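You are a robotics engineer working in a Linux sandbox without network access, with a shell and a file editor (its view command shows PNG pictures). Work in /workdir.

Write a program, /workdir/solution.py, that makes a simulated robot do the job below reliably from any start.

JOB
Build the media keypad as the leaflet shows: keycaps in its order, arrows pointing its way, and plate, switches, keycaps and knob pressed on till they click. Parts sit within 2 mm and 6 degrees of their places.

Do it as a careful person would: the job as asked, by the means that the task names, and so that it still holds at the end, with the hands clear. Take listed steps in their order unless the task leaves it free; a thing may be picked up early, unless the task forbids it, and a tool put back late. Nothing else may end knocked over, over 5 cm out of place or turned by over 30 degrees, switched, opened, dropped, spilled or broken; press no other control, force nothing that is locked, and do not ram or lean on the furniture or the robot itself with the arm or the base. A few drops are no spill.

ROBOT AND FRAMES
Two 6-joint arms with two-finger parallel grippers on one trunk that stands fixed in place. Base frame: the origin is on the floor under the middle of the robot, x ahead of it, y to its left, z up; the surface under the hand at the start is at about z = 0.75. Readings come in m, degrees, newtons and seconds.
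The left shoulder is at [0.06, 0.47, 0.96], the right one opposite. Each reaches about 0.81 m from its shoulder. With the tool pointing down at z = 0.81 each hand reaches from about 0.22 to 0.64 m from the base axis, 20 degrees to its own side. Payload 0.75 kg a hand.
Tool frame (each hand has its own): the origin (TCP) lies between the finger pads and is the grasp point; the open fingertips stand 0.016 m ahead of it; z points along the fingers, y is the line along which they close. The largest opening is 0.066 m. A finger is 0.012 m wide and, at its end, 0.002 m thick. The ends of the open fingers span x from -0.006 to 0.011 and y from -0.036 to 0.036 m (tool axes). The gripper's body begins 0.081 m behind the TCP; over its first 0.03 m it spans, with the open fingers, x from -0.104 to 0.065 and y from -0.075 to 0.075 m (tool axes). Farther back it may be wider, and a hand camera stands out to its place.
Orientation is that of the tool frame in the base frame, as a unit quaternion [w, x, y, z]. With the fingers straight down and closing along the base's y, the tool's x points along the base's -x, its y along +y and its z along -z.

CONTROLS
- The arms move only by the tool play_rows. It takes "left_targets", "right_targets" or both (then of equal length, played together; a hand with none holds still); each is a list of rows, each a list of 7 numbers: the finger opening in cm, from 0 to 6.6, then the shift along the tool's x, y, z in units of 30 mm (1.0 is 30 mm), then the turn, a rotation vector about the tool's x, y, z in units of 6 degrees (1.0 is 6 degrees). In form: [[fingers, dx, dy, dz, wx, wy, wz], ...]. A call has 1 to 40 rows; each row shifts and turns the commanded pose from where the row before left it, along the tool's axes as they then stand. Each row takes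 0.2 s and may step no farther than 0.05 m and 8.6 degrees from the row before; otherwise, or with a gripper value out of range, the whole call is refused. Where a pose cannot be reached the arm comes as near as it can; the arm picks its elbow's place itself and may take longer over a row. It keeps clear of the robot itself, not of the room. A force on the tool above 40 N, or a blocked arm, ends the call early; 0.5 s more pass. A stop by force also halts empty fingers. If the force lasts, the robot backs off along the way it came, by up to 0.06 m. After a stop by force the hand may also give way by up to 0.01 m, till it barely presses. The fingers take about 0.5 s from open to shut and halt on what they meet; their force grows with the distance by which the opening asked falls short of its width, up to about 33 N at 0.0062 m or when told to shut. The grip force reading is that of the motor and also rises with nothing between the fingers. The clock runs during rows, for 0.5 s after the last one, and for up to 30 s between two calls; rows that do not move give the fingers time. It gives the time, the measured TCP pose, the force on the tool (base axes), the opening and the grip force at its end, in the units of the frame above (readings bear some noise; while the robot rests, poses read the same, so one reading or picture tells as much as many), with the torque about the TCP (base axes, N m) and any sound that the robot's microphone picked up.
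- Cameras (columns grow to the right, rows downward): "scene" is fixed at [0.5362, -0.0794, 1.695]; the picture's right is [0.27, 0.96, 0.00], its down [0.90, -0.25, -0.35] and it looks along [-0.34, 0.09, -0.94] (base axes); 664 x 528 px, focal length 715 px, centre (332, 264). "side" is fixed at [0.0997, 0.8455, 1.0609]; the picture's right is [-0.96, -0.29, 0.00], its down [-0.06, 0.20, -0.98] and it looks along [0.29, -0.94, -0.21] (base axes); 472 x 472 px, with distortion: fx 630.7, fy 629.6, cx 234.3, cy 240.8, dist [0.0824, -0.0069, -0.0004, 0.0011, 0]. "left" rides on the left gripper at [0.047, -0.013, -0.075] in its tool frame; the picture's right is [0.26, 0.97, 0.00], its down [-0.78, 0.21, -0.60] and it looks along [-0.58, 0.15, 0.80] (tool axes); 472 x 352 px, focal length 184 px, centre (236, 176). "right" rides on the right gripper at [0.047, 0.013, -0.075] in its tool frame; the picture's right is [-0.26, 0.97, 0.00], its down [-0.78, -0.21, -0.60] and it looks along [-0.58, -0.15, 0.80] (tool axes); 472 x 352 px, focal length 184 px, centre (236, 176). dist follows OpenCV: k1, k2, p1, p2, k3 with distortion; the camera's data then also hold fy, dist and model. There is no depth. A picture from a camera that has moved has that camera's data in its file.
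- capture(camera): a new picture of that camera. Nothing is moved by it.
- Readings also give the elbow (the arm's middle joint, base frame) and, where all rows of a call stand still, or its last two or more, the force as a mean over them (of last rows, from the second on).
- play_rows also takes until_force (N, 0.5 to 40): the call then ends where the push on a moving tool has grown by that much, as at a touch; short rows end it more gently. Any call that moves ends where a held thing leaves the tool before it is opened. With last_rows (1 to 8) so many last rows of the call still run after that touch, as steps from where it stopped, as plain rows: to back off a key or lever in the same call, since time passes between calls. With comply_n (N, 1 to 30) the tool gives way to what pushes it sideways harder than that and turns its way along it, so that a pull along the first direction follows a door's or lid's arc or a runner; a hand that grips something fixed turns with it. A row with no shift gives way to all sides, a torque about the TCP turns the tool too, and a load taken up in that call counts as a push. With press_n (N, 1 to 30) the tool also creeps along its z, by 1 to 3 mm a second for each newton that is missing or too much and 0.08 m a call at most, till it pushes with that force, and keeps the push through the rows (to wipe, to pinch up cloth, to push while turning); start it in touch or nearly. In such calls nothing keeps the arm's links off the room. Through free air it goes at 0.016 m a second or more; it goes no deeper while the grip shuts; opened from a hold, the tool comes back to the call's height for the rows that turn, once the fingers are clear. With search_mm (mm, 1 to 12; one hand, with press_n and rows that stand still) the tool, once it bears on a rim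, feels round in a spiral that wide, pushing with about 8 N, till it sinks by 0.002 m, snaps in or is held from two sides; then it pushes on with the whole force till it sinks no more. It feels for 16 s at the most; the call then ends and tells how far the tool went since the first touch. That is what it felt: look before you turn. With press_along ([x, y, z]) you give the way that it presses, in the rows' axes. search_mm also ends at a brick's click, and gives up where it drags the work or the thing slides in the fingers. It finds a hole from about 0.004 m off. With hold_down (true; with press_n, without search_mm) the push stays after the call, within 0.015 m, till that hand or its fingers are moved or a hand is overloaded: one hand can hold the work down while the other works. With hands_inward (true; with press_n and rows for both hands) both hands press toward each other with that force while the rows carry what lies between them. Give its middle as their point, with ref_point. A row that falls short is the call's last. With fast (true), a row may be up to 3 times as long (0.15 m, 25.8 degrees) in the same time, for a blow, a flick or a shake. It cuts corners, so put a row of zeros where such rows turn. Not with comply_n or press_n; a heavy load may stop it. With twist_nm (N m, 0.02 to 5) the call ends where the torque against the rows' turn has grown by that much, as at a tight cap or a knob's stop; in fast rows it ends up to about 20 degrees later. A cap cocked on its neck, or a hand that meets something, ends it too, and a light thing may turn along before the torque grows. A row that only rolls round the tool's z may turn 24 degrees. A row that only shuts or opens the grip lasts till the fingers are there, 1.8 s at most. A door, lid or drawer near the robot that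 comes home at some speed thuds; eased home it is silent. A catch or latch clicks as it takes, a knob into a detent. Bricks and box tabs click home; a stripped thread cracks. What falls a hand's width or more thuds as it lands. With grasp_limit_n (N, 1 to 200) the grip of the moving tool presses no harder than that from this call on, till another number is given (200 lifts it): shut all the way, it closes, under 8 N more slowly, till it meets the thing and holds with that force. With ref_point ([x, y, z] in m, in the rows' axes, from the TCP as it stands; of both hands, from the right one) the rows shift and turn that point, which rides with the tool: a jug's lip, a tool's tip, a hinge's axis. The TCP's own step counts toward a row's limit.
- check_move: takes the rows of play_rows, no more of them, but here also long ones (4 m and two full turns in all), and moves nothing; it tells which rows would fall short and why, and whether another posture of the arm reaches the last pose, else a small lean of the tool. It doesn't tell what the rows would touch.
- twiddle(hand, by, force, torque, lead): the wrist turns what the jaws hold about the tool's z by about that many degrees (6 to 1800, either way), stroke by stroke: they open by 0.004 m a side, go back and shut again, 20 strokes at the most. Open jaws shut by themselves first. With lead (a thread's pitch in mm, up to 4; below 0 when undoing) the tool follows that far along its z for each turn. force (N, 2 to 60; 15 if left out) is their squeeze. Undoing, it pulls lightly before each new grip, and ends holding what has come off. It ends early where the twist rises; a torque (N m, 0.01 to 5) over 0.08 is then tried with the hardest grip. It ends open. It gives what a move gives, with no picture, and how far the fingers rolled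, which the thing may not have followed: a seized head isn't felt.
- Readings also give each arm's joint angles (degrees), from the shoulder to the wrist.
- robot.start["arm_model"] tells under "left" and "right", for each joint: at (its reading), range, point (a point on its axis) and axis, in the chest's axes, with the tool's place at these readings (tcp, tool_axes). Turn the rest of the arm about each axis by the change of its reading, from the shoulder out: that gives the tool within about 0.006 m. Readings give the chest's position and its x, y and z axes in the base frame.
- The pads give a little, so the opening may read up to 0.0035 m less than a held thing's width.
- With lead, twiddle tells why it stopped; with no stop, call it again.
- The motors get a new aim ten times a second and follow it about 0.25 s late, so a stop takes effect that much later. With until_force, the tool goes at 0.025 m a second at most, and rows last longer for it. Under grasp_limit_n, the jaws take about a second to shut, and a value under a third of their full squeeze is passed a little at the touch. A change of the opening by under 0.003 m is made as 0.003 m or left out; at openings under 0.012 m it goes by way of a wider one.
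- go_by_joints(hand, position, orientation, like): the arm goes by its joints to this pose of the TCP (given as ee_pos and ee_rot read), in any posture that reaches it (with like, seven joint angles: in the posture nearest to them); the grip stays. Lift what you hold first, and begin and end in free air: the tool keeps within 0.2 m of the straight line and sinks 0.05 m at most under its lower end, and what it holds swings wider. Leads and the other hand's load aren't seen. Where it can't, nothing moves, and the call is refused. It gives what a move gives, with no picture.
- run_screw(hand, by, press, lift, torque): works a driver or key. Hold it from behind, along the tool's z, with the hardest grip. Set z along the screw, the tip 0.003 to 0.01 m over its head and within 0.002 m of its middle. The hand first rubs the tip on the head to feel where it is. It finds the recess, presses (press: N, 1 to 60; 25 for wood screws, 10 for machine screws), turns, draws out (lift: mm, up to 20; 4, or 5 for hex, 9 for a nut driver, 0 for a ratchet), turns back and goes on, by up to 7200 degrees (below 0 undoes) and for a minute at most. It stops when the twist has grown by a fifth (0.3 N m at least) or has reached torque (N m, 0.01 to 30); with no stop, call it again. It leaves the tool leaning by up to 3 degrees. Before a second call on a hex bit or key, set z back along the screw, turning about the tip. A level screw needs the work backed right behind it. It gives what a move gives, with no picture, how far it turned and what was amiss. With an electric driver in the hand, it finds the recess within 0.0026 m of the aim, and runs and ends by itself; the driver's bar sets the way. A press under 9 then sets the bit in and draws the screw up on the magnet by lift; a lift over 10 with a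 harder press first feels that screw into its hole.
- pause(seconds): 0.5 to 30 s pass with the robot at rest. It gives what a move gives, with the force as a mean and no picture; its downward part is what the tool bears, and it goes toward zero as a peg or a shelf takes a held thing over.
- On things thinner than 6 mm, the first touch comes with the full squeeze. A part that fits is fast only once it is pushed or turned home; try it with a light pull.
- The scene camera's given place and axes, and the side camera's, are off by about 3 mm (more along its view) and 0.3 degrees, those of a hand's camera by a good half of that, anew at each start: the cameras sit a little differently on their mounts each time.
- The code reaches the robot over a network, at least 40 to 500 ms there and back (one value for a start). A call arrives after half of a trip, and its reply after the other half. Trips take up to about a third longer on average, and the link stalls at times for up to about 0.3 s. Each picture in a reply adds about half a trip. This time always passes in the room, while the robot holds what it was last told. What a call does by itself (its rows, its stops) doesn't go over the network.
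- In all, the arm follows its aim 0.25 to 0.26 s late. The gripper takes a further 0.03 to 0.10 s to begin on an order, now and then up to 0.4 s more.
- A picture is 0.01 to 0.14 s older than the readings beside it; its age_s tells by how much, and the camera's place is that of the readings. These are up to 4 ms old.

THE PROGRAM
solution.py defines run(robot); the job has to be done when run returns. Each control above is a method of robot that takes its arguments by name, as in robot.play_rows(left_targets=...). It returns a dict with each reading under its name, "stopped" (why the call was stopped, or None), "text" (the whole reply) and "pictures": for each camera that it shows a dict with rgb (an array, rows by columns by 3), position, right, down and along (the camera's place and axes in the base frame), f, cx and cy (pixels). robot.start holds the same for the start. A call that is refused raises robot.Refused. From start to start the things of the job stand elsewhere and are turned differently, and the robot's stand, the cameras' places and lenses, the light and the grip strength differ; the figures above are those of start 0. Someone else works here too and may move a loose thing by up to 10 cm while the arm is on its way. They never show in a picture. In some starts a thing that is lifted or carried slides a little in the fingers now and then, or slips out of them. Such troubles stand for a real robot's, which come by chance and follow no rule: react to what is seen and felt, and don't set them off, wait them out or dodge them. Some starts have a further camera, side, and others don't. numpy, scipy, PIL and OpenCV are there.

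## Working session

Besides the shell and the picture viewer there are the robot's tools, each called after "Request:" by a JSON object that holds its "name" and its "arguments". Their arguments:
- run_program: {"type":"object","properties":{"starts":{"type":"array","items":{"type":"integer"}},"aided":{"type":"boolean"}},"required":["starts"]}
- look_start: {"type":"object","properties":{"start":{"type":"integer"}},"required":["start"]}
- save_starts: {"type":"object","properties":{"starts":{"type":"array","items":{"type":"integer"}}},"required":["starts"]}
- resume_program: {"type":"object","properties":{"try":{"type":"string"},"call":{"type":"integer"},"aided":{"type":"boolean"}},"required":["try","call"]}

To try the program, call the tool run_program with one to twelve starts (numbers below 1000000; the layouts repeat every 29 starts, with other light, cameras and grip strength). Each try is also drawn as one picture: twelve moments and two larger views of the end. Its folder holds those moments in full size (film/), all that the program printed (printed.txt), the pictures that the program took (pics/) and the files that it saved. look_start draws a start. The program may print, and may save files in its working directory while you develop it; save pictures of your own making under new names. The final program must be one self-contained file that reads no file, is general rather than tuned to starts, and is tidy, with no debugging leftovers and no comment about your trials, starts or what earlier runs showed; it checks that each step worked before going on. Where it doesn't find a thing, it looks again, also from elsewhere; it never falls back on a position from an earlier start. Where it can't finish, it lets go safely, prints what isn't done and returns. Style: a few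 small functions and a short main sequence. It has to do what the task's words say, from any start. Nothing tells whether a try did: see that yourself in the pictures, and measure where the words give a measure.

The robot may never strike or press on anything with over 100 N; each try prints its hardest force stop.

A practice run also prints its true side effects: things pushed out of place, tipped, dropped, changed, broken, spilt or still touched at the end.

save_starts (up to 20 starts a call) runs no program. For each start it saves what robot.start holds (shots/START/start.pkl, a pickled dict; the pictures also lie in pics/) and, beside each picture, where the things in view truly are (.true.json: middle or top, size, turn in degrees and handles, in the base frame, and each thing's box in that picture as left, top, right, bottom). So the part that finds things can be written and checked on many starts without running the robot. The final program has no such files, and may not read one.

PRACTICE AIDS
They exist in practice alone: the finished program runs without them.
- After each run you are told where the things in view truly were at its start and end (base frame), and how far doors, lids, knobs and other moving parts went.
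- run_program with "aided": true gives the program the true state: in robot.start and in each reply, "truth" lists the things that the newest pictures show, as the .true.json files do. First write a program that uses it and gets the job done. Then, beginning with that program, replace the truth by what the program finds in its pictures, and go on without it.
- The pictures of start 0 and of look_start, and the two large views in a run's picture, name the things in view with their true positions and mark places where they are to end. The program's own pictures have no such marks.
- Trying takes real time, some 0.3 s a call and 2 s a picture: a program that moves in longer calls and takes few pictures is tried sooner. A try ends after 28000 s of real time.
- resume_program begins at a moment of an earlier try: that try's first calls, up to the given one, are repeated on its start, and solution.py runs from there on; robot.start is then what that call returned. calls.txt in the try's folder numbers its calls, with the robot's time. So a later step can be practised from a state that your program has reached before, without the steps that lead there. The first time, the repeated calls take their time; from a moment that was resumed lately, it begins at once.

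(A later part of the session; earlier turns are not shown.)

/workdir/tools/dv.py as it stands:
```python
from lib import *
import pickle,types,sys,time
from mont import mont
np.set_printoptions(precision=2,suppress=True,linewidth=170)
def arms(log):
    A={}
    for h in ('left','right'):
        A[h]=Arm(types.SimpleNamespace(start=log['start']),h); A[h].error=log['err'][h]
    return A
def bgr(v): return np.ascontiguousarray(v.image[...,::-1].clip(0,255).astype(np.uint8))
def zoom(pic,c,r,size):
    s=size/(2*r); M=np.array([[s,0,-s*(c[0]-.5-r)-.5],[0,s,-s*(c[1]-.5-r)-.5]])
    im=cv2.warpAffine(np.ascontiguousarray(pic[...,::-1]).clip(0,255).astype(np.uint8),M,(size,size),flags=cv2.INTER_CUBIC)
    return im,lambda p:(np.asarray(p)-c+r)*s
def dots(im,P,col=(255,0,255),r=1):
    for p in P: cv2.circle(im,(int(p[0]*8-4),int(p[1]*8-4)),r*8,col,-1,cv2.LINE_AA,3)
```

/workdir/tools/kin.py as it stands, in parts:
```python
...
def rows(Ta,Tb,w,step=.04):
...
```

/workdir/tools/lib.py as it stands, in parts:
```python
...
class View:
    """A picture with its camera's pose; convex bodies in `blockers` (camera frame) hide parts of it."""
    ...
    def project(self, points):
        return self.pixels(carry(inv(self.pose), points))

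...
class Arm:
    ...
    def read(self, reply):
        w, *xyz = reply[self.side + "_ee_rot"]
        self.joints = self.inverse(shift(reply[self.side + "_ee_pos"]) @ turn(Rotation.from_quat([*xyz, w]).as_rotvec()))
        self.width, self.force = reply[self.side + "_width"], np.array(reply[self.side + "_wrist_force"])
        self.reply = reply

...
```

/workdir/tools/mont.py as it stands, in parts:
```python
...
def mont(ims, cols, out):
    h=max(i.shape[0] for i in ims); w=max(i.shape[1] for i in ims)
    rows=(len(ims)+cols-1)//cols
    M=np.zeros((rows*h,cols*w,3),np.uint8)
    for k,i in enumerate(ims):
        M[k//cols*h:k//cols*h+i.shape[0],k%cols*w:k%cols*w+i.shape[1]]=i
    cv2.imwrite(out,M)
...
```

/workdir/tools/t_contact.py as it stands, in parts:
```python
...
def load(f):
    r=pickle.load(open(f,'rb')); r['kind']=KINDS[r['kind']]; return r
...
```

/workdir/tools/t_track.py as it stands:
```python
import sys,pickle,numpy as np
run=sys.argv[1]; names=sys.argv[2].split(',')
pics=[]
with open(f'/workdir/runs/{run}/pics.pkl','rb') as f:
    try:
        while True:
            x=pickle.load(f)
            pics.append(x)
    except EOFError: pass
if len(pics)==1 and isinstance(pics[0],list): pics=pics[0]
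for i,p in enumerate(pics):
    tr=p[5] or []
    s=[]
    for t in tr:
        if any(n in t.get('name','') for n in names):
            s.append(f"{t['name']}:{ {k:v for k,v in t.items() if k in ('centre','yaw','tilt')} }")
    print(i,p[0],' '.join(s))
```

Request:
{"name": "run_program", "arguments": {"starts": [417,419,401], "aided": true}}

```text
start 417: the program ran to its end; ended at 226 s after 129 calls; force stops 0; side effects: none; picture: runs/075_start417/film.png
truly, at the start (base frame, m): keypad case middle [0.395, 0.11, 0.774], turned -90.0 degrees; keypad circuit board middle [0.385, 0.305, 0.779], turned -90.0 degrees; switch plate middle [0.295, 0.305, 0.771], turned -90.0 degrees; key switch middle [0.381, 0.001, 0.768], turned 171.0 degrees; key switch middle [0.345, -0.117, 0.768], turned -145.0 degrees; key switch middle [0.376, -0.158, 0.768], turned 86.0 degrees; key switch middle [0.237, -0.083, 0.768], turned 12.0 degrees; key switch middle [0.28, -0.198, 0.758], turned 12.0 degrees; keycap middle [0.307, 0.051, 0.765], turned -9.0 degrees; keycap middle [0.443, 0.02, 0.765], turned 129.0 degrees; keycap middle [0.461, 0.087, 0.754], turned -179.0 degrees; keycap middle [0.243, 0.072, 0.765], turned -136.0 degrees; keycap middle [0.328, -0.174, 0.765], turned 126.0 degrees; knurled knob middle [0.433, -0.101, 0.769], turned -124.0 degrees; project board middle [0.34, 0.11, 0.759], turned -90.0 degrees; leaflet middle [0.568, 0.11, 0.883], turned -90.0 degrees
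truly, at the end (base frame, m): keypad case middle [0.395, 0.11, 0.774], turned -90.0 degrees; keypad circuit board middle [0.395, 0.11, 0.79], turned 90.0 degrees; switch plate middle [0.395, 0.11, 0.784], turned 90.0 degrees; key switch middle [0.381, 0.001, 0.768], turned 171.0 degrees; key switch middle [0.345, -0.117, 0.768], turned -145.0 degrees; key switch middle [0.376, -0.158, 0.768], turned 86.0 degrees; key switch middle [0.237, -0.083, 0.768], turned 12.0 degrees; key switch middle [0.28, -0.198, 0.758], turned 12.0 degrees; keycap middle [0.307, 0.051, 0.765], turned -9.0 degrees; keycap middle [0.443, 0.02, 0.765], turned 129.0 degrees; keycap middle [0.461, 0.087, 0.754], turned -179.0 degrees; keycap middle [0.243, 0.072, 0.765], turned -136.0 degrees; keycap middle [0.328, -0.174, 0.765], turned 126.0 degrees; knurled knob middle [0.433, -0.101, 0.769], turned -124.0 degrees; ruler middle [0.248, 0.588, 0.751], turned -91.0 degrees; steel parts dish middle [0.371, 0.501, 0.771], turned -1.0 degrees
PLATE OK 1
end #129

start 419: the program ran to its end; ended at 164 s after 123 calls; force stops 0; side effects: none; picture: runs/075_start419/film.png
truly, at the start (base frame, m): keypad case middle [0.391, 0.101, 0.774], turned -7.0 degrees; keypad circuit board middle [0.435, 0.255, 0.779], turned -90.0 degrees; switch plate middle [0.345, 0.255, 0.771], turned -90.0 degrees; key switch middle [0.411, -0.063, 0.768], turned -60.0 degrees; key switch middle [0.313, -0.076, 0.769], turned -88.0 degrees; key switch middle [0.44, -0.194, 0.768], turned 46.0 degrees; key switch middle [0.362, -0.022, 0.768], turned -172.0 degrees; key switch middle [0.304, -0.152, 0.768], turned 115.0 degrees; keycap middle [0.414, -0.24, 0.762], turned -156.0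 degrees; keycap middle [0.295, -0.02, 0.765], turned 36.0 degrees; keycap middle [0.387, -0.172, 0.765], turned 69.0 degrees; keycap middle [0.3, -0.109, 0.765], turned 105.0 degrees; keycap middle [0.292, -0.205, 0.765], turned -72.0 degrees; knurled knob middle [0.347, -0.213, 0.769], turned 106.0 degrees; project board middle [0.39, 0.06, 0.759], turned -90.0 degrees; leaflet middle [0.618, 0.06, 0.883], turned -90.0 degrees
truly, at the end (base frame, m): keypad case middle [0.391, 0.101, 0.774], turned -7.0 degrees; keypad circuit board middle [0.391, 0.101, 0.79], turned 174.0 degrees; switch plate middle [0.391, 0.101, 0.784], turned 174.0 degrees; key switch middle [0.411, -0.063, 0.768], turned -60.0 degrees; key switch middle [0.313, -0.076, 0.769], turned -88.0 degrees; key switch middle [0.44, -0.194, 0.768], turned 46.0 degrees; key switch middle [0.362, -0.022, 0.768], turned -172.0 degrees; key switch middle [0.304, -0.152, 0.768], turned 115.0 degrees; keycap middle [0.415, -0.24, 0.762], turned -156.0 degrees; keycap middle [0.295, -0.02, 0.765], turned 36.0 degrees; keycap middle [0.387, -0.172, 0.765], turned 69.0 degrees; keycap middle [0.3, -0.109, 0.765], turned 105.0 degrees; keycap middle [0.292, -0.205, 0.765], turned -72.0 degrees; knurled knob middle [0.347, -0.213, 0.769], turned 106.0 degrees; ruler middle [0.308, 0.564, 0.751], turned -93.0 degrees; steel parts dish middle [0.43, 0.46, 0.771], turned 0.0 degrees
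PLATE OK 1
end #123

start 401: the program ran to its end; ended at 210 s after 132 calls; force stops 0; side effects: none; picture: runs/075_start401/film.png
truly, at the start (base frame, m): keypad case middle [0.438, 0.12, 0.774], turned 12.0 degrees; keypad circuit board middle [0.491, 0.255, 0.779], turned -92.0 degrees; switch plate middle [0.401, 0.258, 0.771], turned -92.0 degrees; key switch middle [0.321, 0.103, 0.758], turned 161.0 degrees; key switch middle [0.421, 0.022, 0.768], turned -138.0 degrees; key switch middle [0.452, -0.153, 0.768], turned 88.0 degrees; key switch middle [0.408, -0.026, 0.768], turned -38.0 degrees; key switch middle [0.349, -0.06, 0.768], turned 107.0 degrees; keycap middle [0.381, 0.038, 0.765], turned -180.0 degrees; keycap middle [0.373, -0.218, 0.765], turned 102.0 degrees; keycap middle [0.405, -0.263, 0.754], turned 55.0 degrees; keycap middle [0.487, -0.134, 0.765], turned 112.0 degrees; keycap middle [0.344, -0.122, 0.765], turned -132.0 degrees; knurled knob middle [0.315, -0.198, 0.76], turned 85.0 degrees; project board middle [0.439, 0.062, 0.759], turned -92.0 degrees; leaflet middle [0.668, 0.06, 0.883], turned -90.0 degrees
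truly, at the end (base frame, m): keypad case middle [0.439, 0.12, 0.774], turned 12.0 degrees; keypad circuit board middle [0.438, 0.119, 0.79], turned 11.0 degrees; switch plate middle [0.439, 0.12, 0.784], turned 12.0 degrees; key switch middle [0.321, 0.103, 0.758], turned 161.0 degrees; key switch middle [0.421, 0.022, 0.768], turned -138.0 degrees; key switch middle [0.452, -0.153, 0.768], turned 88.0 degrees; key switch middle [0.408, -0.026, 0.768], turned -38.0 degrees; key switch middle [0.349, -0.06, 0.768], turned 107.0 degrees; keycap middle [0.382, 0.038, 0.765], turned -180.0 degrees; keycap middle [0.373, -0.218, 0.765], turned 102.0 degrees; keycap middle [0.405, -0.263, 0.754], turned 55.0 degrees; keycap middle [0.487, -0.134, 0.765], turned 112.0 degrees; keycap middle [0.344, -0.122, 0.765], turned -132.0 degrees; knurled knob middle [0.315, -0.198, 0.76], turned 85.0 degrees; ruler middle [0.347, 0.538, 0.751], turned -89.0 degrees; steel parts dish middle [0.48, 0.46, 0.771], turned 0.0 degrees
PLATE OK 1
end #132
```

View /workdir/tmp/a.png

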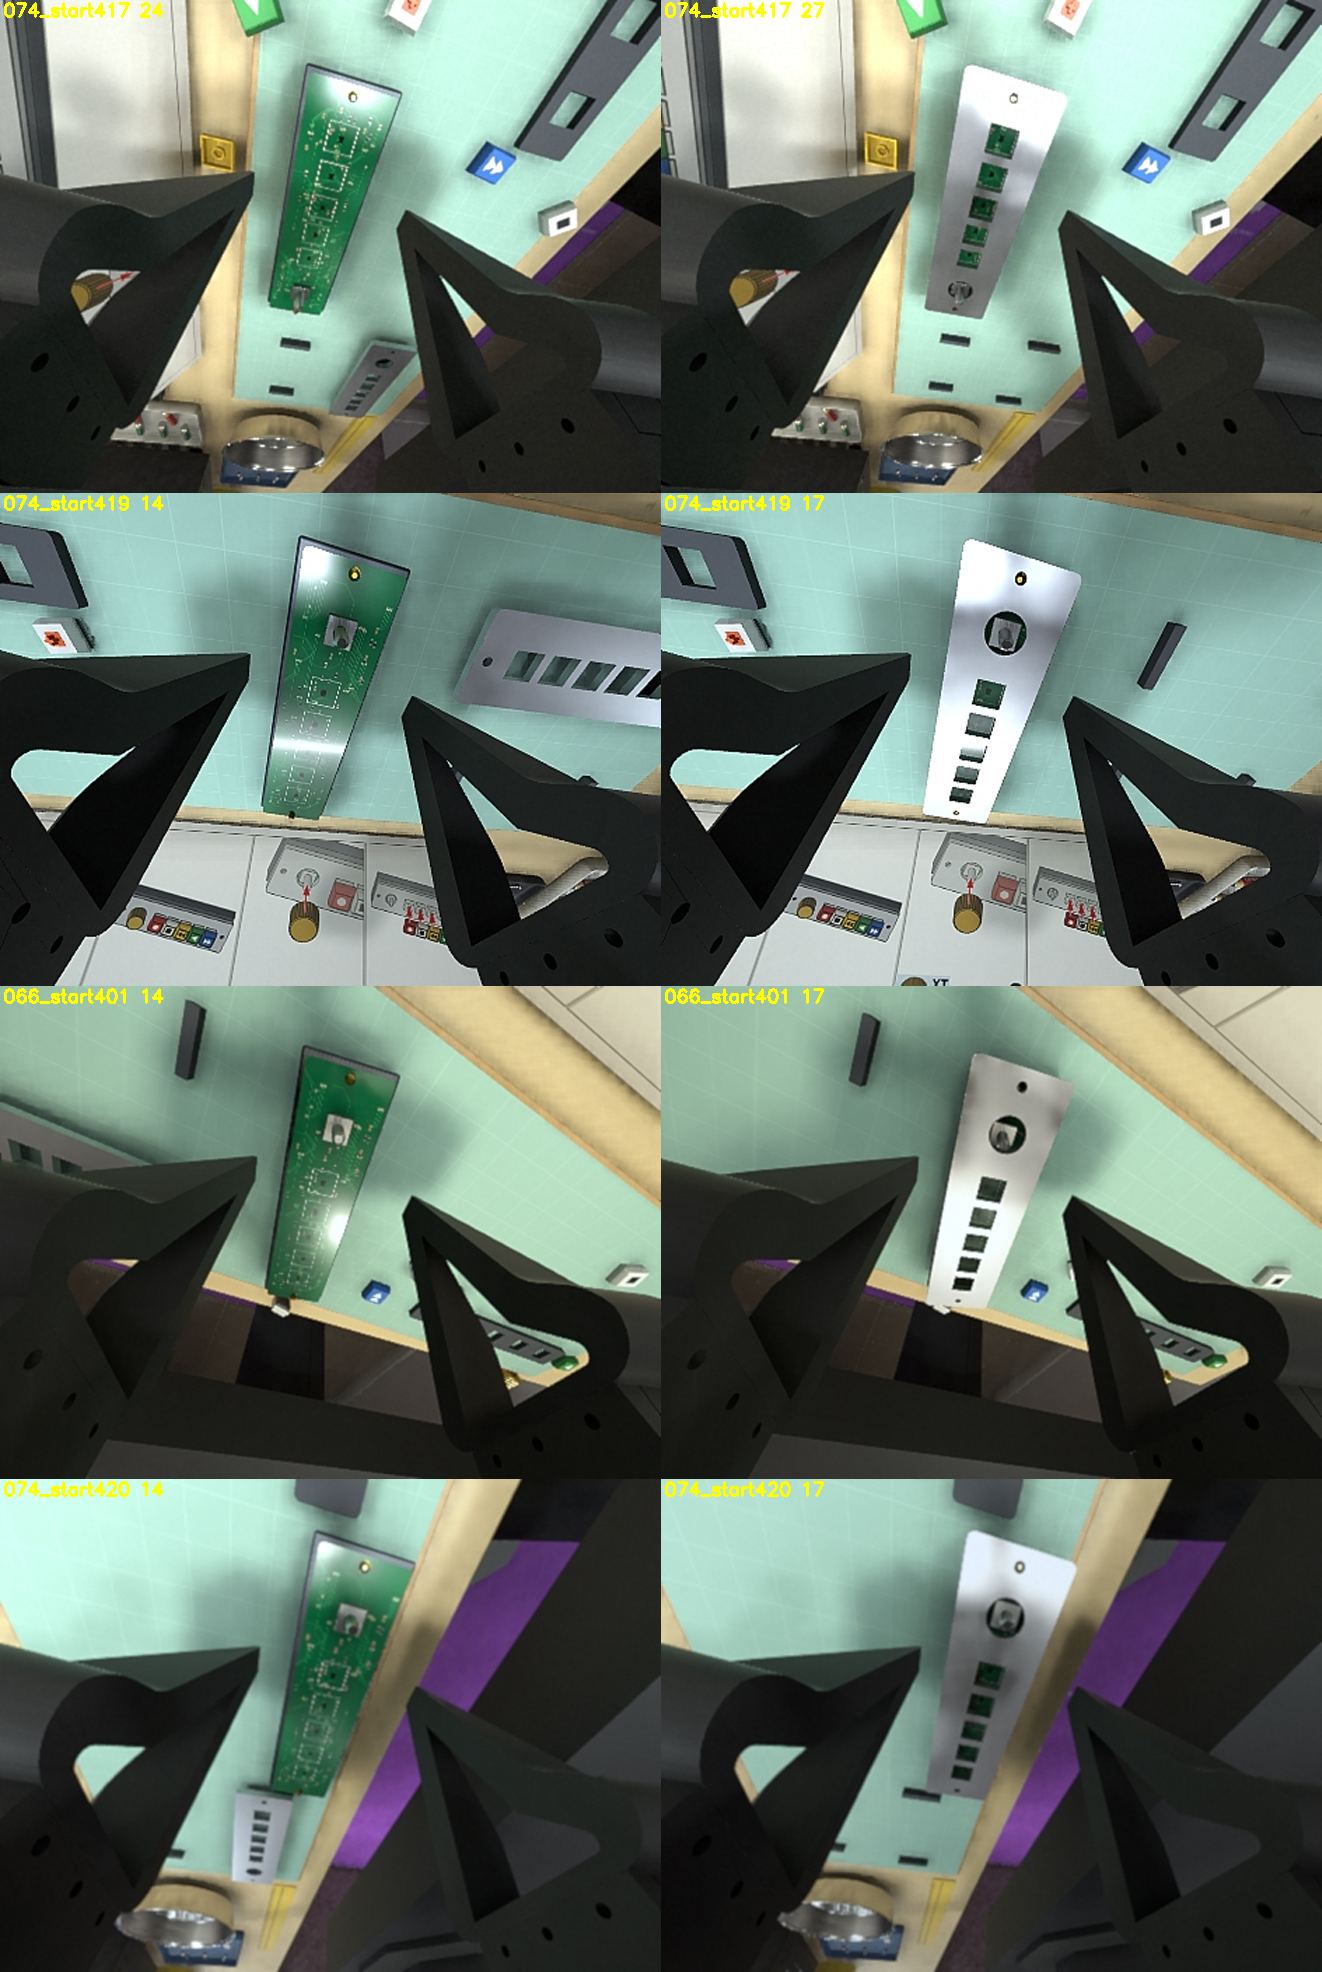

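```bash
cd /workdir/runs; for r in 075_start417 075_start419 075_start401 074_start417 074_start419 066_start401; do echo == $r; awk '/> lay_down.*plate 3.5/{b=""} {b=b"\n"$0} END{print b}' $r/out.txt | grep -v "^$" | head -32 | cut -c1-150; done
```

```text
== 075_start417
   > lay_down #96 t167  plate 3.500
    measure_held_big pic8 q0.74 [-0.4 0.0 -0.3 -0.2 -0.1 -0.0]
    > lower #100 t175 left 3.500
     settle 7 [0.5 -0.0 0.8 -0.0 -0.2 -0.3]
     slide [0.4 -0.2 0.1 -0.0 -0.2 -0.2] F [-0.5  0.3  3.4]
     slide [0.6 -0.4 -1.5 0.1 -0.1 -0.0] F [ 1.  -1.7  6.5]
    < lower 0.519
   > measure_big #111 t196  plate
    measure_big pic9 q0.69 [-0.5 -0.5 1.0 -0.1 -0.0 0.0]
    measure_big pic9 q0.46 [-1.0 0.4 0.3 0.0 -0.3 0.1]
  > press_on #114 t199 left 28
   settle 3 [-0.1 -0.3 0.1 0.1 -0.0 -0.3]
   slide [-0.5 -0.2 -3.3 0.0 -0.1 0.1] F [-5.   4.9  7.7]
   push 14 [-0.1 -0.1 0.1 0.0 0.0 -0.0] F [-2.6  1.9 10.5]
   push 20 [-0.4 -0.2 -0.1 -0.0 -0.2 0.2] F [-1.7  2.2 15.3]
   push 26 [-0.5 -0.1 0.0 -0.0 -0.3 0.2] F [-2.5  2.2 19.5]
   !! 124 ['heard: snap'] None [-0.2, -0.9, 25.7]
   push 32 [-0.1 0.2 1.0 -0.0 -0.3 0.2] F [-0.2 -0.9 25.7]
   push 0 [-0.6 0.4 0.6 -0.1 -0.4 0.2] F [-5.4  5.7 -0.2]
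  < press_on True
 end #129 t226 cpu 13 pics 10
== 075_start419
   > lay_down #94 t122  plate 3.500
    measure_held_big pic8 q0.76 [0.2 -0.2 -0.0 0.4 -0.0 0.2]
    > lower #98 t127 left 3.500
     settle 5 [-0.4 0.3 -0.3 0.2 -0.0 -0.0]
     slide [-0.1 0.4 -0.1 0.2 -0.0 -0.0] F [-2.   0.6  3.3]
     slide [0.7 0.6 -2.0 -0.1 0.2 -0.0] F [-0.5  0.1  5.2]
    < lower 0.963
   > measure_big #107 t141  plate
    measure_big pic9 q0.86 [-0.8 0.5 0.9 0.0 0.5 0.0]
    measure_big pic9 q0.62 [0.8 -0.5 0.7 -0.0 -0.4 0.1]
  > press_on #110 t142 left 28
   settle 2 [0.6 0.4 -0.3 -0.0 0.3 0.4]
   slide [-0.3 0.2 -3.6 -0.0 -0.0 0.1] F [ 1.5 -3.   9.7]
   push 14 [-0.2 -0.1 0.1 -0.0 -0.0 0.0] F [-3.1  3.9 10.8]
   push 20 [-0.2 -0.1 0.2 0.1 -0.1 0.1] F [-2.1  2.6 15.5]
   !! 118 ['heard: snap'] None [-4.3, 4.8, 20.0]
   push 26 [-0.3 -0.3 1.2 0.2 -0.2 0.1] F [-4.3  4.8 20. ]
   push 0 [-0.8 -1.0 0.2 0.2 -0.2 -0.0] F [ 0.4  1.1 -1.6]
  < press_on True
 end #123 t163 cpu 14 pics 10
== 075_start401
   > lay_down #99 t153  plate 3.500
    measure_held_big pic8 q0.74 [-0.1 0.1 -0.1 -0.3 0.1 -0.1]
    > lower #103 t163 left 3.500
     settle 3 [-0.1 0.4 0.0 -0.3 0.0 -0.1]
     slide [-0.1 -0.4 0.1 0.2 -0.0 -0.1] F [-5.   5.6  2.1]
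     slide [0.2 -0.4 -2.0 -0.0 0.0 0.0] F [-1.   1.5  7.2]
    < lower 1.027
   > measure_big #110 t175  plate
    measure_big pic9 q0.77 [0.4 -0.1 0.8 -0.0 0.0 0.1]
    measure_big pic9 q0.49 [-0.4 0.1 0.8 0.1 -0.1 0.1]
  > press_on #113 t177 left 28
   settle 9 [-0.9 -0.8 0.6 0.1 0.2 0.2]
   slide [-0.4 0.2 -5.5 0.0 0.1 0.2] F [-12.7  11.9   8.6]
   push 14 [-0.1 -0.0 0.1 0.1 -0.1 -0.0] F [-1.7  1.7 11.2]
   !! 127 ['heard: snap'] None [3.7, -2.5, 15.3]
   push 20 [-0.3 -0.6 1.2 0.1 -0.1 0.0] F [ 3.7 -2.5 15.3]
   push 0 [-0.3 -0.7 1.0 0.2 -0.1 -0.0] F [ 1.6 -0.9 -1.7]
  < press_on True
 end #132 t210 cpu 14 pics 10
== 074_start417
   > lay_down #227 t444  plate 3.500
    measure_held_big pic26 q0.76 [-0.1 0.0 -0.2 -0.1 0.0 -0.0]
    > lower #231 t453 left 3.500
     settle 4 [-0.2 -0.4 -0.1 0.2 0.1 0.1]
     slide [0.2 -0.5 0.4 -0.2 -0.2 0.1] F [-7.   9.3  2.7]
     slide [0.4 -0.5 -2.0 -0.2 -0.2 0.1] F [ 2.2 -2.  -0.5]
    < lower 1.007
   > measure_big #239 t468  plate
    measure_big pic27 q0.68 [-0.4 -0.3 0.5 -0.1 0.5 -0.1]
    measure_big pic27 q0.44 [0.5 0.2 0.1 0.0 -0.2 -0.1]
  > press_on #242 t470 left 28
   settle 4 [0.5 -0.3 0.2 0.1 0.1 0.2]
   slide [-0.2 -0.5 -0.6 0.1 -0.1 -0.2] F [ 1.4 -1.3  6. ]
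   push 14 [-0.0 0.1 0.1 0.0 -0.0 -0.0] F [ 2.3 -2.8 11.4]
   push 20 [-0.0 0.1 0.1 0.0 -0.0 -0.0] F [ 0.9 -0.2 15.6]
   push 26 [-0.0 0.2 0.1 0.0 -0.0 -0.0] F [ 2.8 -4.  20.4]
   push 32 [-0.0 0.2 0.1 0.1 -0.1 -0.1] F [ 0.9  0.  28.1]
   push 38 [-0.1 0.3 0.2 0.1 -0.1 -0.1] F [-2.4  3.  32.6]
   push 44 [-0.1 0.3 0.2 0.2 -0.2 -0.2] F [ 2.5 -2.3 38. ]
   !! 256 [] stopped in row 2 (left hand): the force on the tool passed its limit at 42 N (the readings are from after the stop); the commanded pose i
   push 0 [2.0 -1.2 -3.5 0.1 -0.0 -0.1] F [ 2.2 -1.3 -4.8]
  < press_on True
 end #261 t504 cpu 53 pics 28
== 074_start419
   > lay_down #167 t246  plate 3.500
    measure_held_big pic16 q0.77 [0.0 0.4 0.2 -0.3 0.2 0.1]
    > lower #171 t252 left 3.500
     settle 7 [-0.0 -0.1 -0.4 0.0 0.0 0.0]
     slide [0.3 0.1 -1.6 0.1 0.1 0.1] F [-4.5  3.5  5.1]
     slide [0.1 -0.2 -1.1 0.1 0.1 0.1] F [-4.8  6.2  3.9]
    < lower 0.062
   > measure_big #182 t268  plate
    measure_big pic17 q0.84 [-0.2 0.4 -0.8 -0.0 0.1 -0.1]
    measure_big pic17 q0.59 [0.3 -0.4 -0.8 0.0 -0.0 -0.1]
  > press_on #185 t270 left 28
   settle 4 [0.3 -0.0 1.0 -0.1 0.1 0.1]
   slide [-0.0 -0.1 -1.9 -0.1 0.1 0.1] F [ 1.4 -0.8  8.5]
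   push 14 [0.0 0.2 0.1 -0.1 0.0 -0.0] F [-4.7  3.7  9. ]
   push 20 [-0.0 0.1 0.2 -0.1 -0.1 0.1] F [ 0.9 -0.6 17.6]
   push 26 [0.0 0.2 0.3 -0.1 -0.2 0.1] F [ 0.4 -0.6 21.6]
   push 32 [-0.1 0.2 0.4 -0.2 -0.3 0.1] F [ 5.  -6.4 26.9]
   push 38 [-0.1 0.3 0.5 -0.2 -0.3 0.1] F [ 4.  -4.8 32.1]
   !! 198 [] stopped in row 3 (left hand): the force on the tool passed its limit at 43 N (the readings are from after the stop); the commanded pose i
   push 0 [-1.7 -2.9 -3.6 0.3 -0.7 0.2] F [ 3.5 -5.5 -5.6]
  < press_on True
 end #203 t296 cpu 34 pics 18
== 066_start401
   > lay_down #151 t245  plate 3.500
    measure_held_big pic16 q0.74 [-0.2 0.0 -0.1 -0.4 0.2 0.1]
    > lower #155 t255 left 3.500
     settle 3 [-0.3 0.6 -0.3 -0.4 0.2 -0.2]
     slide [0.4 1.0 -1.5 0.0 0.0 -0.2] F [-8.5  6.1  2.7]
     slide [0.6 1.2 -2.6 -0.1 0.1 -0.2] F [ 1.2 -2.1  6.9]
    < lower 1.592
   > measure_big #162 t267  plate
    measure_big pic17 q0.67 [0.9 -1.6 1.0 0.2 0.8 0.1]
    measure_big pic17 q0.47 [-0.9 1.6 -0.3 -0.1 -0.9 0.1]
  > press_on #165 t269 left 28
   settle 5 [-0.1 -0.2 -1.2 -0.0 0.1 0.1]
   slide [-0.6 -0.9 -1.8 -0.0 -0.0 0.1] F [-2.9  3.2  6.9]
   push 14 [0.1 0.1 0.0 0.0 0.0 -0.0] F [ 3.5 -3.6 12.4]
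   push 20 [0.1 0.0 0.1 0.0 -0.0 -0.0] F [ 2.2 -2.4 17.1]
   push 26 [0.1 0.0 0.1 0.0 -0.1 -0.0] F [-2.4  3.3 21. ]
   push 32 [0.2 0.1 0.2 -0.0 0.0 -0.1] F [ 5.4 -4.  29.6]
   push 38 [0.3 0.2 0.3 -0.1 -0.1 -0.0] F [ 6.5 -6.2 34.4]
   !! 179 [] stopped in row 3 (left hand): the force on the tool passed its limit at 42 N (the readings are from after the stop); the commanded pose i
   push 0 [2.4 0.9 -3.0 -0.0 0.1 0.1] F [-0.8  0.4 -4.7]
  < press_on True
 end #184 t300 cpu 26 pics 18
```

```bash
cd /workdir/tools; for r in 074_start417 074_start419 066_start401; do echo == $r; python3 t_track.py $r plate,circuit | sed "s/'centre'://g; s/keypad //g" | cut -c1-200 | sed -n '8,30p' | awk '{k=$0; sub(/^[0-9]+ [a-z_]+ /,"",k); if(k!=p)print; p=k}'; done; python3 - <<'EOF'
import pickle
P=pickle.load(open('/workdir/runs/074_start419/pics.pkl','rb'))
for i in (0,8,17): print([t for t in P[i][5] if 'plate' in t['name']])
EOF
grep -n "PLATE_EDGES" -A4 ../src/b_shapes.py
```

```text
== 074_start417
7 measure_big circuit board:{ [0.395, 0.11, 0.79], 'yaw': 90.0, 'tilt': 0} switch plate:{ [0.295, 0.305, 0.771], 'yaw': -90.0, 'tilt': 0}
8 scene circuit board:{ [0.426, 0.104, 0.781], 'yaw': 90.0, 'tilt': 38} switch plate:{ [0.459, 0.112, 0.769], 'yaw': 90.0, 'tilt': 165}
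12 lay_down circuit board:{ [0.426, 0.104, 0.781], 'yaw': 90.0, 'tilt': 38} switch plate:{ [0.295, 0.305, 0.779], 'yaw': -90.0, 'tilt': 178}
13 measure_big circuit board:{ [0.426, 0.104, 0.781], 'yaw': 90.0, 'tilt': 37} switch plate:{ [0.296, 0.303, 0.771], 'yaw': -91.0, 'tilt': 180}
19 lay_down circuit board:{ [0.384, 0.304, 0.792], 'yaw': -90.0, 'tilt': 0} switch plate:{ [0.296, 0.303, 0.771], 'yaw': -91.0, 'tilt': 180}
20 measure_big circuit board:{ [0.385, 0.304, 0.779], 'yaw': -90.0, 'tilt': 0} switch plate:{ [0.296, 0.303, 0.771], 'yaw': -91.0, 'tilt': 180}
22 lay_down circuit board:{ [0.394, 0.112, 0.801], 'yaw': 90.0, 'tilt': 0} switch plate:{ [0.296, 0.303, 0.771], 'yaw': -91.0, 'tilt': 180}
23 measure_big circuit board:{ [0.395, 0.11, 0.79], 'yaw': 90.0, 'tilt': 0} switch plate:{ [0.296, 0.303, 0.771], 'yaw': -91.0, 'tilt': 180}
26 lay_down circuit board:{ [0.395, 0.11, 0.79], 'yaw': 90.0, 'tilt': 0} switch plate:{ [0.395, 0.111, 0.793], 'yaw': 90.0, 'tilt': 180}
27 measure_big circuit board:{ [0.395, 0.11, 0.79], 'yaw': 90.0, 'tilt': 0} switch plate:{ [0.395, 0.11, 0.784], 'yaw': 90.0, 'tilt': 180}
== 074_start419
7 measure_big circuit board:{ [0.391, 0.101, 0.79], 'yaw': 174.0, 'tilt': 0} switch plate:{ [0.345, 0.255, 0.771], 'yaw': -90.0, 'tilt': 0}
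8 scene circuit board:{ [0.391, 0.101, 0.79], 'yaw': 173.0, 'tilt': 0} switch plate:{ [0.394, 0.037, 0.763], 'yaw': 172.0, 'tilt': 180}
12 lay_down circuit board:{ [0.391, 0.101, 0.79], 'yaw': 173.0, 'tilt': 0} switch plate:{ [0.346, 0.253, 0.786], 'yaw': 89.0, 'tilt': 179}
13 measure_big circuit board:{ [0.391, 0.101, 0.79], 'yaw': 173.0, 'tilt': 0} switch plate:{ [0.346, 0.254, 0.771], 'yaw': 90.0, 'tilt': 180}
16 lay_down circuit board:{ [0.391, 0.101, 0.79], 'yaw': 173.0, 'tilt': 0} switch plate:{ [0.389, 0.102, 0.795], 'yaw': 174.0, 'tilt': 180}
17 measure_big circuit board:{ [0.391, 0.101, 0.79], 'yaw': 173.0, 'tilt': 0} switch plate:{ [0.391, 0.101, 0.784], 'yaw': 173.0, 'tilt': 180}
== 066_start401
7 measure_big circuit board:{ [0.439, 0.119, 0.79], 'yaw': 12.0, 'tilt': 0} switch plate:{ [0.401, 0.258, 0.771], 'yaw': -92.0, 'tilt': 0}
8 scene circuit board:{ [0.439, 0.119, 0.79], 'yaw': 12.0, 'tilt': 0} switch plate:{ [0.436, 0.157, 0.78], 'yaw': 67.0, 'tilt': 12}
12 lay_down circuit board:{ [0.439, 0.119, 0.79], 'yaw': 12.0, 'tilt': 0} switch plate:{ [0.4, 0.257, 0.784], 'yaw': -91.0, 'tilt': 1}
13 measure_big circuit board:{ [0.439, 0.119, 0.79], 'yaw': 12.0, 'tilt': 0} switch plate:{ [0.401, 0.257, 0.771], 'yaw': -92.0, 'tilt': 0}
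16 lay_down circuit board:{ [0.439, 0.119, 0.79], 'yaw': 12.0, 'tilt': 0} switch plate:{ [0.44, 0.119, 0.795], 'yaw': 12.0, 'tilt': 1}
17 measure_big circuit board:{ [0.439, 0.119, 0.79], 'yaw': 12.0, 'tilt': 0} switch plate:{ [0.442, 0.118, 0.789], 'yaw': 12.0, 'tilt': 6}
[{'name': 'switch plate', 'centre': [0.345, 0.255, 0.771], 'size': [0.16, 0.046, 0.005], 'yaw': -90.0, 'tilt': 0, 'foot_top_z': [0.769, 0.774]}]
[{'name': 'switch plate', 'centre': [0.394, 0.037, 0.763], 'size': [0.16, 0.046, 0.005], 'yaw': 172.0, 'tilt': 180, 'foot_top_z': [0.761, 0.766]}]
[{'name': 'switch plate', 'centre': [0.391, 0.101, 0.784], 'size': [0.16, 0.046, 0.005], 'yaw': 173.0, 'tilt': 180, 'foot_top_z': [0.782, 0.787]}]
71:PLATE_EDGES = np.vstack([rim(outline, 5, 2.5) for outline in [oblong(160.3, 46.3), disc(17.8, KNOB_X)] + PIN_HOLES
72-                         + [oblong(14.05, x=x) for x in KEY_X]])
73-
74-# Colours as (log red/green, log blue/green), measured from neutral grey.
75-MINT, WOOD, PLYWOOD = np.array([[-0.2, -0.06], [0.09, -0.24], [0.26, -0.42]])
```

```bash
cd /workdir/tools; cat > t_nat.py <<'EOF'
import glob,re,sys,collections,os,pickle
N=0; rows=[]
for d in sorted(sum([glob.glob(f'/workdir/runs/{r}*') for r in sys.argv[1:]],[])):
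    if not os.path.exists(d+'/out.txt') or not os.path.exists(d+'/pics.pkl'): continue
    txt=open(d+'/out.txt').read()
    if 'get_ready' not in txt: continue
    N+=1
    if 'find_big' not in txt: continue
    L=txt.split('\n'); P=pickle.load(open(d+'/pics.pkl','rb'))
    I=[i for i,p in enumerate(P[:-1]) if p[0]=='scene' and P[i+1][7]!='scene' and P[i+1][0] in('survey','find_big')]
    F=[k for k,l in enumerate(L) if '> find_big' in l]
    for k,i in zip(F,I):
        why=[l for l in L[:k] if 'TROUBLE' in l][-1].strip(); name=L[k].split()[4]
        t=[t for t in P[i][5] or [] if {'plate':'switch plate','keypad':'case'}.get(name,name) in t['name']]
        kind='nat' if 'left the tool' in why else 'del' if 'dropped' in why else None
        if kind and t: rows.append((kind,name,t[0]['tilt'],d[14:]))
print(N,'runs')
for kind in ('nat','del'):
    for name in ('plate','circuit','case','keypad'):
        R=[r for r in rows if r[:2]==(kind,name)]; print(kind,name,len(R),sorted(r[2] for r in R),[r[3] for r in R if r[2]>45])
EOF
python3 t_nat.py 03 04 05 06 07
```

```text
164 runs
nat plate 12 [0, 4, 4, 8, 12, 13, 13, 14, 16, 52, 90, 180] ['044_start12', '062_start299', '073_start366']
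nat circuit 0 [] []
nat case 0 [] []
nat keypad 2 [0, 2] []
del plate 50 [0, 0, 8, 8, 9, 9, 10, 10, 10, 10, 10, 10, 11, 11, 12, 12, 12, 12, 13, 18, 18, 18, 18, 18, 19, 19, 20, 20, 21, 23, 24, 27, 28, 28, 28, 29, 30, 30, 30, 31, 31, 31, 33, 35, 36, 37, 37, 40, 165, 180] ['074_start417', '074_start419']
del circuit 21 [1, 1, 4, 4, 4, 4, 4, 4, 4, 4, 8, 11, 13, 19, 25, 26, 26, 27, 29, 30, 33] []
del case 0 [] []
del keypad 0 [] []
```

```bash
cd /workdir/tools; python3 - <<'EOF'
from dv import *
ims=[]
for d in ('062_start299','044_start12'):
    P=pickle.load(open(f'/workdir/runs/{d}/pics.pkl','rb'))
    for i,p in enumerate(P):
        t=[t for t in p[5] or [] if 'switch plate' in t['name']]
        if p[0]=='scene' and t and t[0]['tilt']>60:
            print(d,i,t,[t for t in p[5] if 'case' in t['name']]); c=View(p[1]).project(np.array(t[0]['centre'])[None])[0]; ims.append(zoom(p[1]['rgb'],c,120,600)[0]); break
mont(ims,2,'/workdir/tmp/a.png')
EOF
cat ../src/b_shapes.py | sed -n 40,72p; sed -n 1,130p ../src/a_base.py | grep -n "def \|class "
```

```text
062_start299 8 [{'name': 'switch plate', 'centre': [0.349, 0.15, 0.784], 'size': [0.16, 0.046, 0.005], 'yaw': -25.0, 'tilt': 90, 'foot_top_z': [0.761, 0.807]}] [{'name': 'keypad case', 'centre': [0.341, 0.114, 0.774], 'size': [0.16, 0.046, 0.026], 'yaw': -21.0, 'tilt': 0, 'foot_top_z': [0.761, 0.786]}]
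044_start12 10 [{'name': 'switch plate', 'centre': [0.392, 0.194, 0.763], 'size': [0.16, 0.046, 0.005], 'yaw': -162.0, 'tilt': 180, 'foot_top_z': [0.761, 0.766]}] [{'name': 'keypad case', 'centre': [0.409, 0.133, 0.774], 'size': [0.16, 0.046, 0.026], 'yaw': 15.0, 'tilt': 0, 'foot_top_z': [0.761, 0.786]}]
        edge(low[i], high[i], spacing, faces[i - 1], faces[i], smooth))])


def finger_edges(side):
    """The outline of one open fingertip, as the hand camera sees it."""
    ends = np.array([(15.5, 50.4, -20), (8.3, 34.8, 15.7), (8.3, 33, 15.7), (-1.5, 33, 15.7), (-14.1, 36.4, -20)])
    ends = ends * [1, side, 1] * MM
    return np.vstack([edge(ends[i], ends[i + 1], spacing, -Z) for i, spacing in ((0, 3), (2, 1.5), (3, 3))])


def spots_along(outline):
    """Places for a keycap that stands on its side against this outline, with x toward it."""
    for a, b in zip(outline, np.roll(outline, -1, 0)):
        count, inward = int(np.linalg.norm(b - a) / 26), np.arctan2(*(b - a)[::-1]) + np.pi / 2
        for i in range(count):
            yield flat(*(a + (b - a) * (i + 0.5) / count) * MM, 8.5 * MM, inward) @ shift(-4.5 * MM * X)


FINGER_EDGES = np.vstack([finger_edges(-1), finger_edges(1)])
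MAT_EDGES = tinted(rim(oblong(582, 202), 0, 6), [3, -3, 0])
RACK = oblong(190, 28, 165, -55)
STANDS = [oblong(5.4, 34, x, y) for x, y in ((-257, -45), (-133, -45), (-245, 45), (-145, 45))]
WALL_SPOTS = np.array([spot for outline in [RACK] + STANDS for spot in spots_along(outline)])
RACK_EDGES = np.vstack([rim(RACK, 6.2, 5)] + [rim(oblong(14.6, x=165 + 36 * i, y=-55), 6.2, 4) for i in range(-2, 3)])
KEY_X, KNOB_X = -16 + 19.05 * np.arange(-2, 3), 52
PIN_HOLES = [disc(4.3, x, corners=8) for x in (-73, 73)]
CASE_RIM = rim(oblong(159.5, 45.5), 13.4)
CASE_EDGES = np.vstack([CASE_RIM] + [rim(disc(5.3, x, y, 10), 19.2) for x in (-30, 30) for y in (-14, 14)])
CIRCUIT_EDGES = np.vstack([tinted(rim(oblong(154.3, 40.2), 1.6), [6, -5, 0])] + [rim(hole, 1.6) for hole in PIN_HOLES]
                          + [rim(oblong(*size, x), 1.6, 2) for x in KEY_X for size in ((3.2, 2.6), (12.7, 12.7), (15.3, 15.3))]
                          + [solid(oblong(12, x=KNOB_X), 1.6, oblong(12, x=KNOB_X), 8, 2)])
PLATE_EDGES = np.vstack([rim(outline, 5, 2.5) for outline in [oblong(160.3, 46.3), disc(17.8, KNOB_X)] + PIN_HOLES
                         + [oblong(14.05, x=x) for x in KEY_X]])
26:class Trouble(Exception):
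30:class Stopped(Trouble):
34:class Declined(Trouble):
38:class Missing(Trouble):
44:def unit(v):
48:def turn(vector):
56:def shift(vector):
63:def about(axis, angle):
71:def flat(x, y, z, yaw):
75:def nudge(six):
79:def moved_to(pose, point):
85:def raised(pose, height):
89:def backed(pose, distance):
96:def rotate(pose, vectors):
100:def carry(pose, points):
105:def rotation_vector(pose):
109:def yaw_of(pose):
113:def tilt_of(pose):
117:def wrap(angle, period=2 * np.pi):
121:def gap(a, b):
126:def pointing_down(point, yaw, lean=0.0):
```

View /workdir/tmp/a.png

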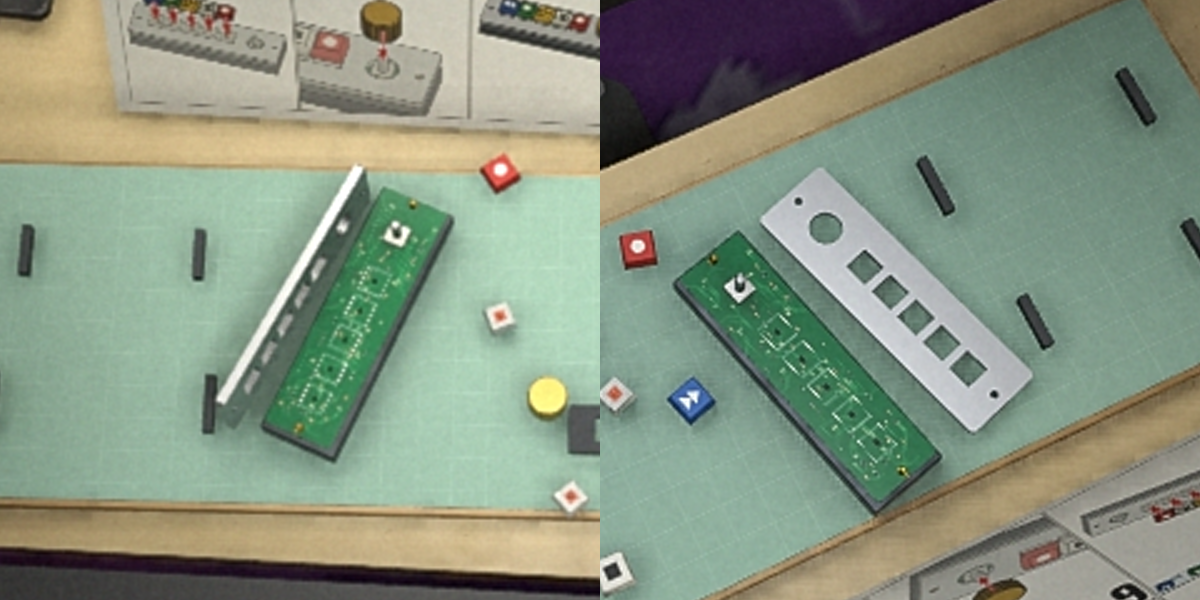

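```bash
cd /workdir/tools; cat > t_click2.py <<'EOF'
import glob,re,sys,collections,os
C=collections.Counter(); odd=[]
for d in sorted(sum([glob.glob(f'/workdir/runs/{r}*') for r in sys.argv[1:]],[])):
    if not os.path.exists(d+'/out.txt'): continue
    L=open(d+'/out.txt').read().split('\n')
    for i,l in enumerate(L):
        if '> press_on' in l and not l.endswith('left 28'):
            j=next((k for k in range(i,len(L)) if '< press_on' in L[k] or 'TROUBLE' in L[k]),len(L)-1); B=L[i:j+1]
            snap=any('snap' in b for b in B); ind=len(l)-len(l.lstrip())
            up=next(L[k] for k in range(i,-1,-1) if len(L[k])-len(L[k].lstrip())<ind).split()[1]
            part=next(L[k] for k in range(i,-1,-1) if '> fit_small' in L[k] or k==0).strip()
            C[(up,snap,L[j].strip()[:20])]+=1
            if not snap and 'True' in L[j]: odd.append((d[14:],up,part))
for k in sorted(C): print(k,C[k])
for o in odd: print(o)
EOF
python3 t_click2.py 04 05 06 07; cd ..; for d in $(grep -l "snap'\] stopped" runs/0[4-7]*/out.txt | head -5); do grep -B3 -A1 "snap'\] stopped" $d | cut -c1-170 | head -8; done
```

```text
('fit_plate', True, '< press_on True') 1
('insert', False, '< press_on 0.550') 1
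('insert', False, '< press_on 6.269') 1
('insert', False, '< press_on 7.173') 1
('insert', False, '< press_on False') 2
('insert', False, '< press_on True') 3
('insert', True, '') 4
('insert', True, '< press_on -0.006') 1
('insert', True, '< press_on -0.029') 1
('insert', True, '< press_on -0.150') 1
('insert', True, '< press_on -0.163') 1
('insert', True, '< press_on -0.182') 1
('insert', True, '< press_on -0.327') 1
('insert', True, '< press_on -0.402') 1
('insert', True, '< press_on -0.409') 1
('insert', True, '< press_on -0.537') 1
('insert', True, '< press_on -0.570') 1
('insert', True, '< press_on -0.740') 1
('insert', True, '< press_on -0.764') 1
('insert', True, '< press_on -0.845') 1
('insert', True, '< press_on -0.855') 1
('insert', True, '< press_on -0.901') 1
('insert', True, '< press_on -0.913') 1
('insert', True, '< press_on -0.976') 1
('insert', True, '< press_on -1.001') 1
('insert', True, '< press_on -1.167') 1
('insert', True, '< press_on -1.174') 1
('insert', True, '< press_on -1.268') 1
('insert', True, '< press_on -1.284') 1
('insert', True, '< press_on -1.305') 1
('insert', True, '< press_on -1.435') 1
('insert', True, '< press_on -1.555') 1
('insert', True, '< press_on -1.606') 1
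('insert', True, '< press_on -1.827') 1
('insert', True, '< press_on -2.363') 1
('insert', True, '< press_on -2.659') 1
('insert', True, '< press_on -2.730') 1
('insert', True, '< press_on -2.965') 1
('insert', True, '< press_on -4.654') 1
('insert', True, '< press_on 0.117') 1
('insert', True, '< press_on 0.137') 1
('insert', True, '< press_on 0.345') 1
('insert', True, '< press_on 0.588') 1
('insert', True, '< press_on 0.651') 1
('insert', True, '< press_on 0.686') 1
('insert', True, '< press_on 1.177') 1
('insert', True, '< press_on 1.367') 1
('insert', True, '< press_on True') 71
('insert', True, 'TROUBLE a red keycap') 1
('insert', True, 'TROUBLE dropped knob') 1
('insert', True, 'TROUBLE dropped red ') 2
('insert', True, 'TROUBLE dropped swit') 6
('insert', True, 'TROUBLE dropped yell') 3
('insert', True, 'TROUBLE no switch is') 3
('insert', True, 'TROUBLE the left arm') 1
('put_right', False, '< press_on 0.751') 1
('put_right', False, '< press_on 12.602') 1
('put_right', False, '< press_on 6.042') 1
('put_right', False, '< press_on 6.512') 1
('put_right', False, '< press_on 6.679') 1
('put_right', False, '< press_on 7.138') 1
('put_right', False, '< press_on 7.481') 1
('put_right', False, '< press_on 8.192') 1
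('put_right', False, '< press_on False') 8
('put_right', True, '') 1
('put_right', True, '< press_on -0.867') 1
('put_right', True, '< press_on -1.430') 1
('put_right', True, 'TROUBLE dropped red ') 1
('put_right', True, 'TROUBLE dropped yell') 1
('068_start358', 'insert', '> fit_small #170 t282  switch -35.050')
('068_start362', 'insert', '> fit_small #122 t171  switch -54.100')
('073_start97', 'insert', '> fit_small #230 t348  switch -16.000')
```

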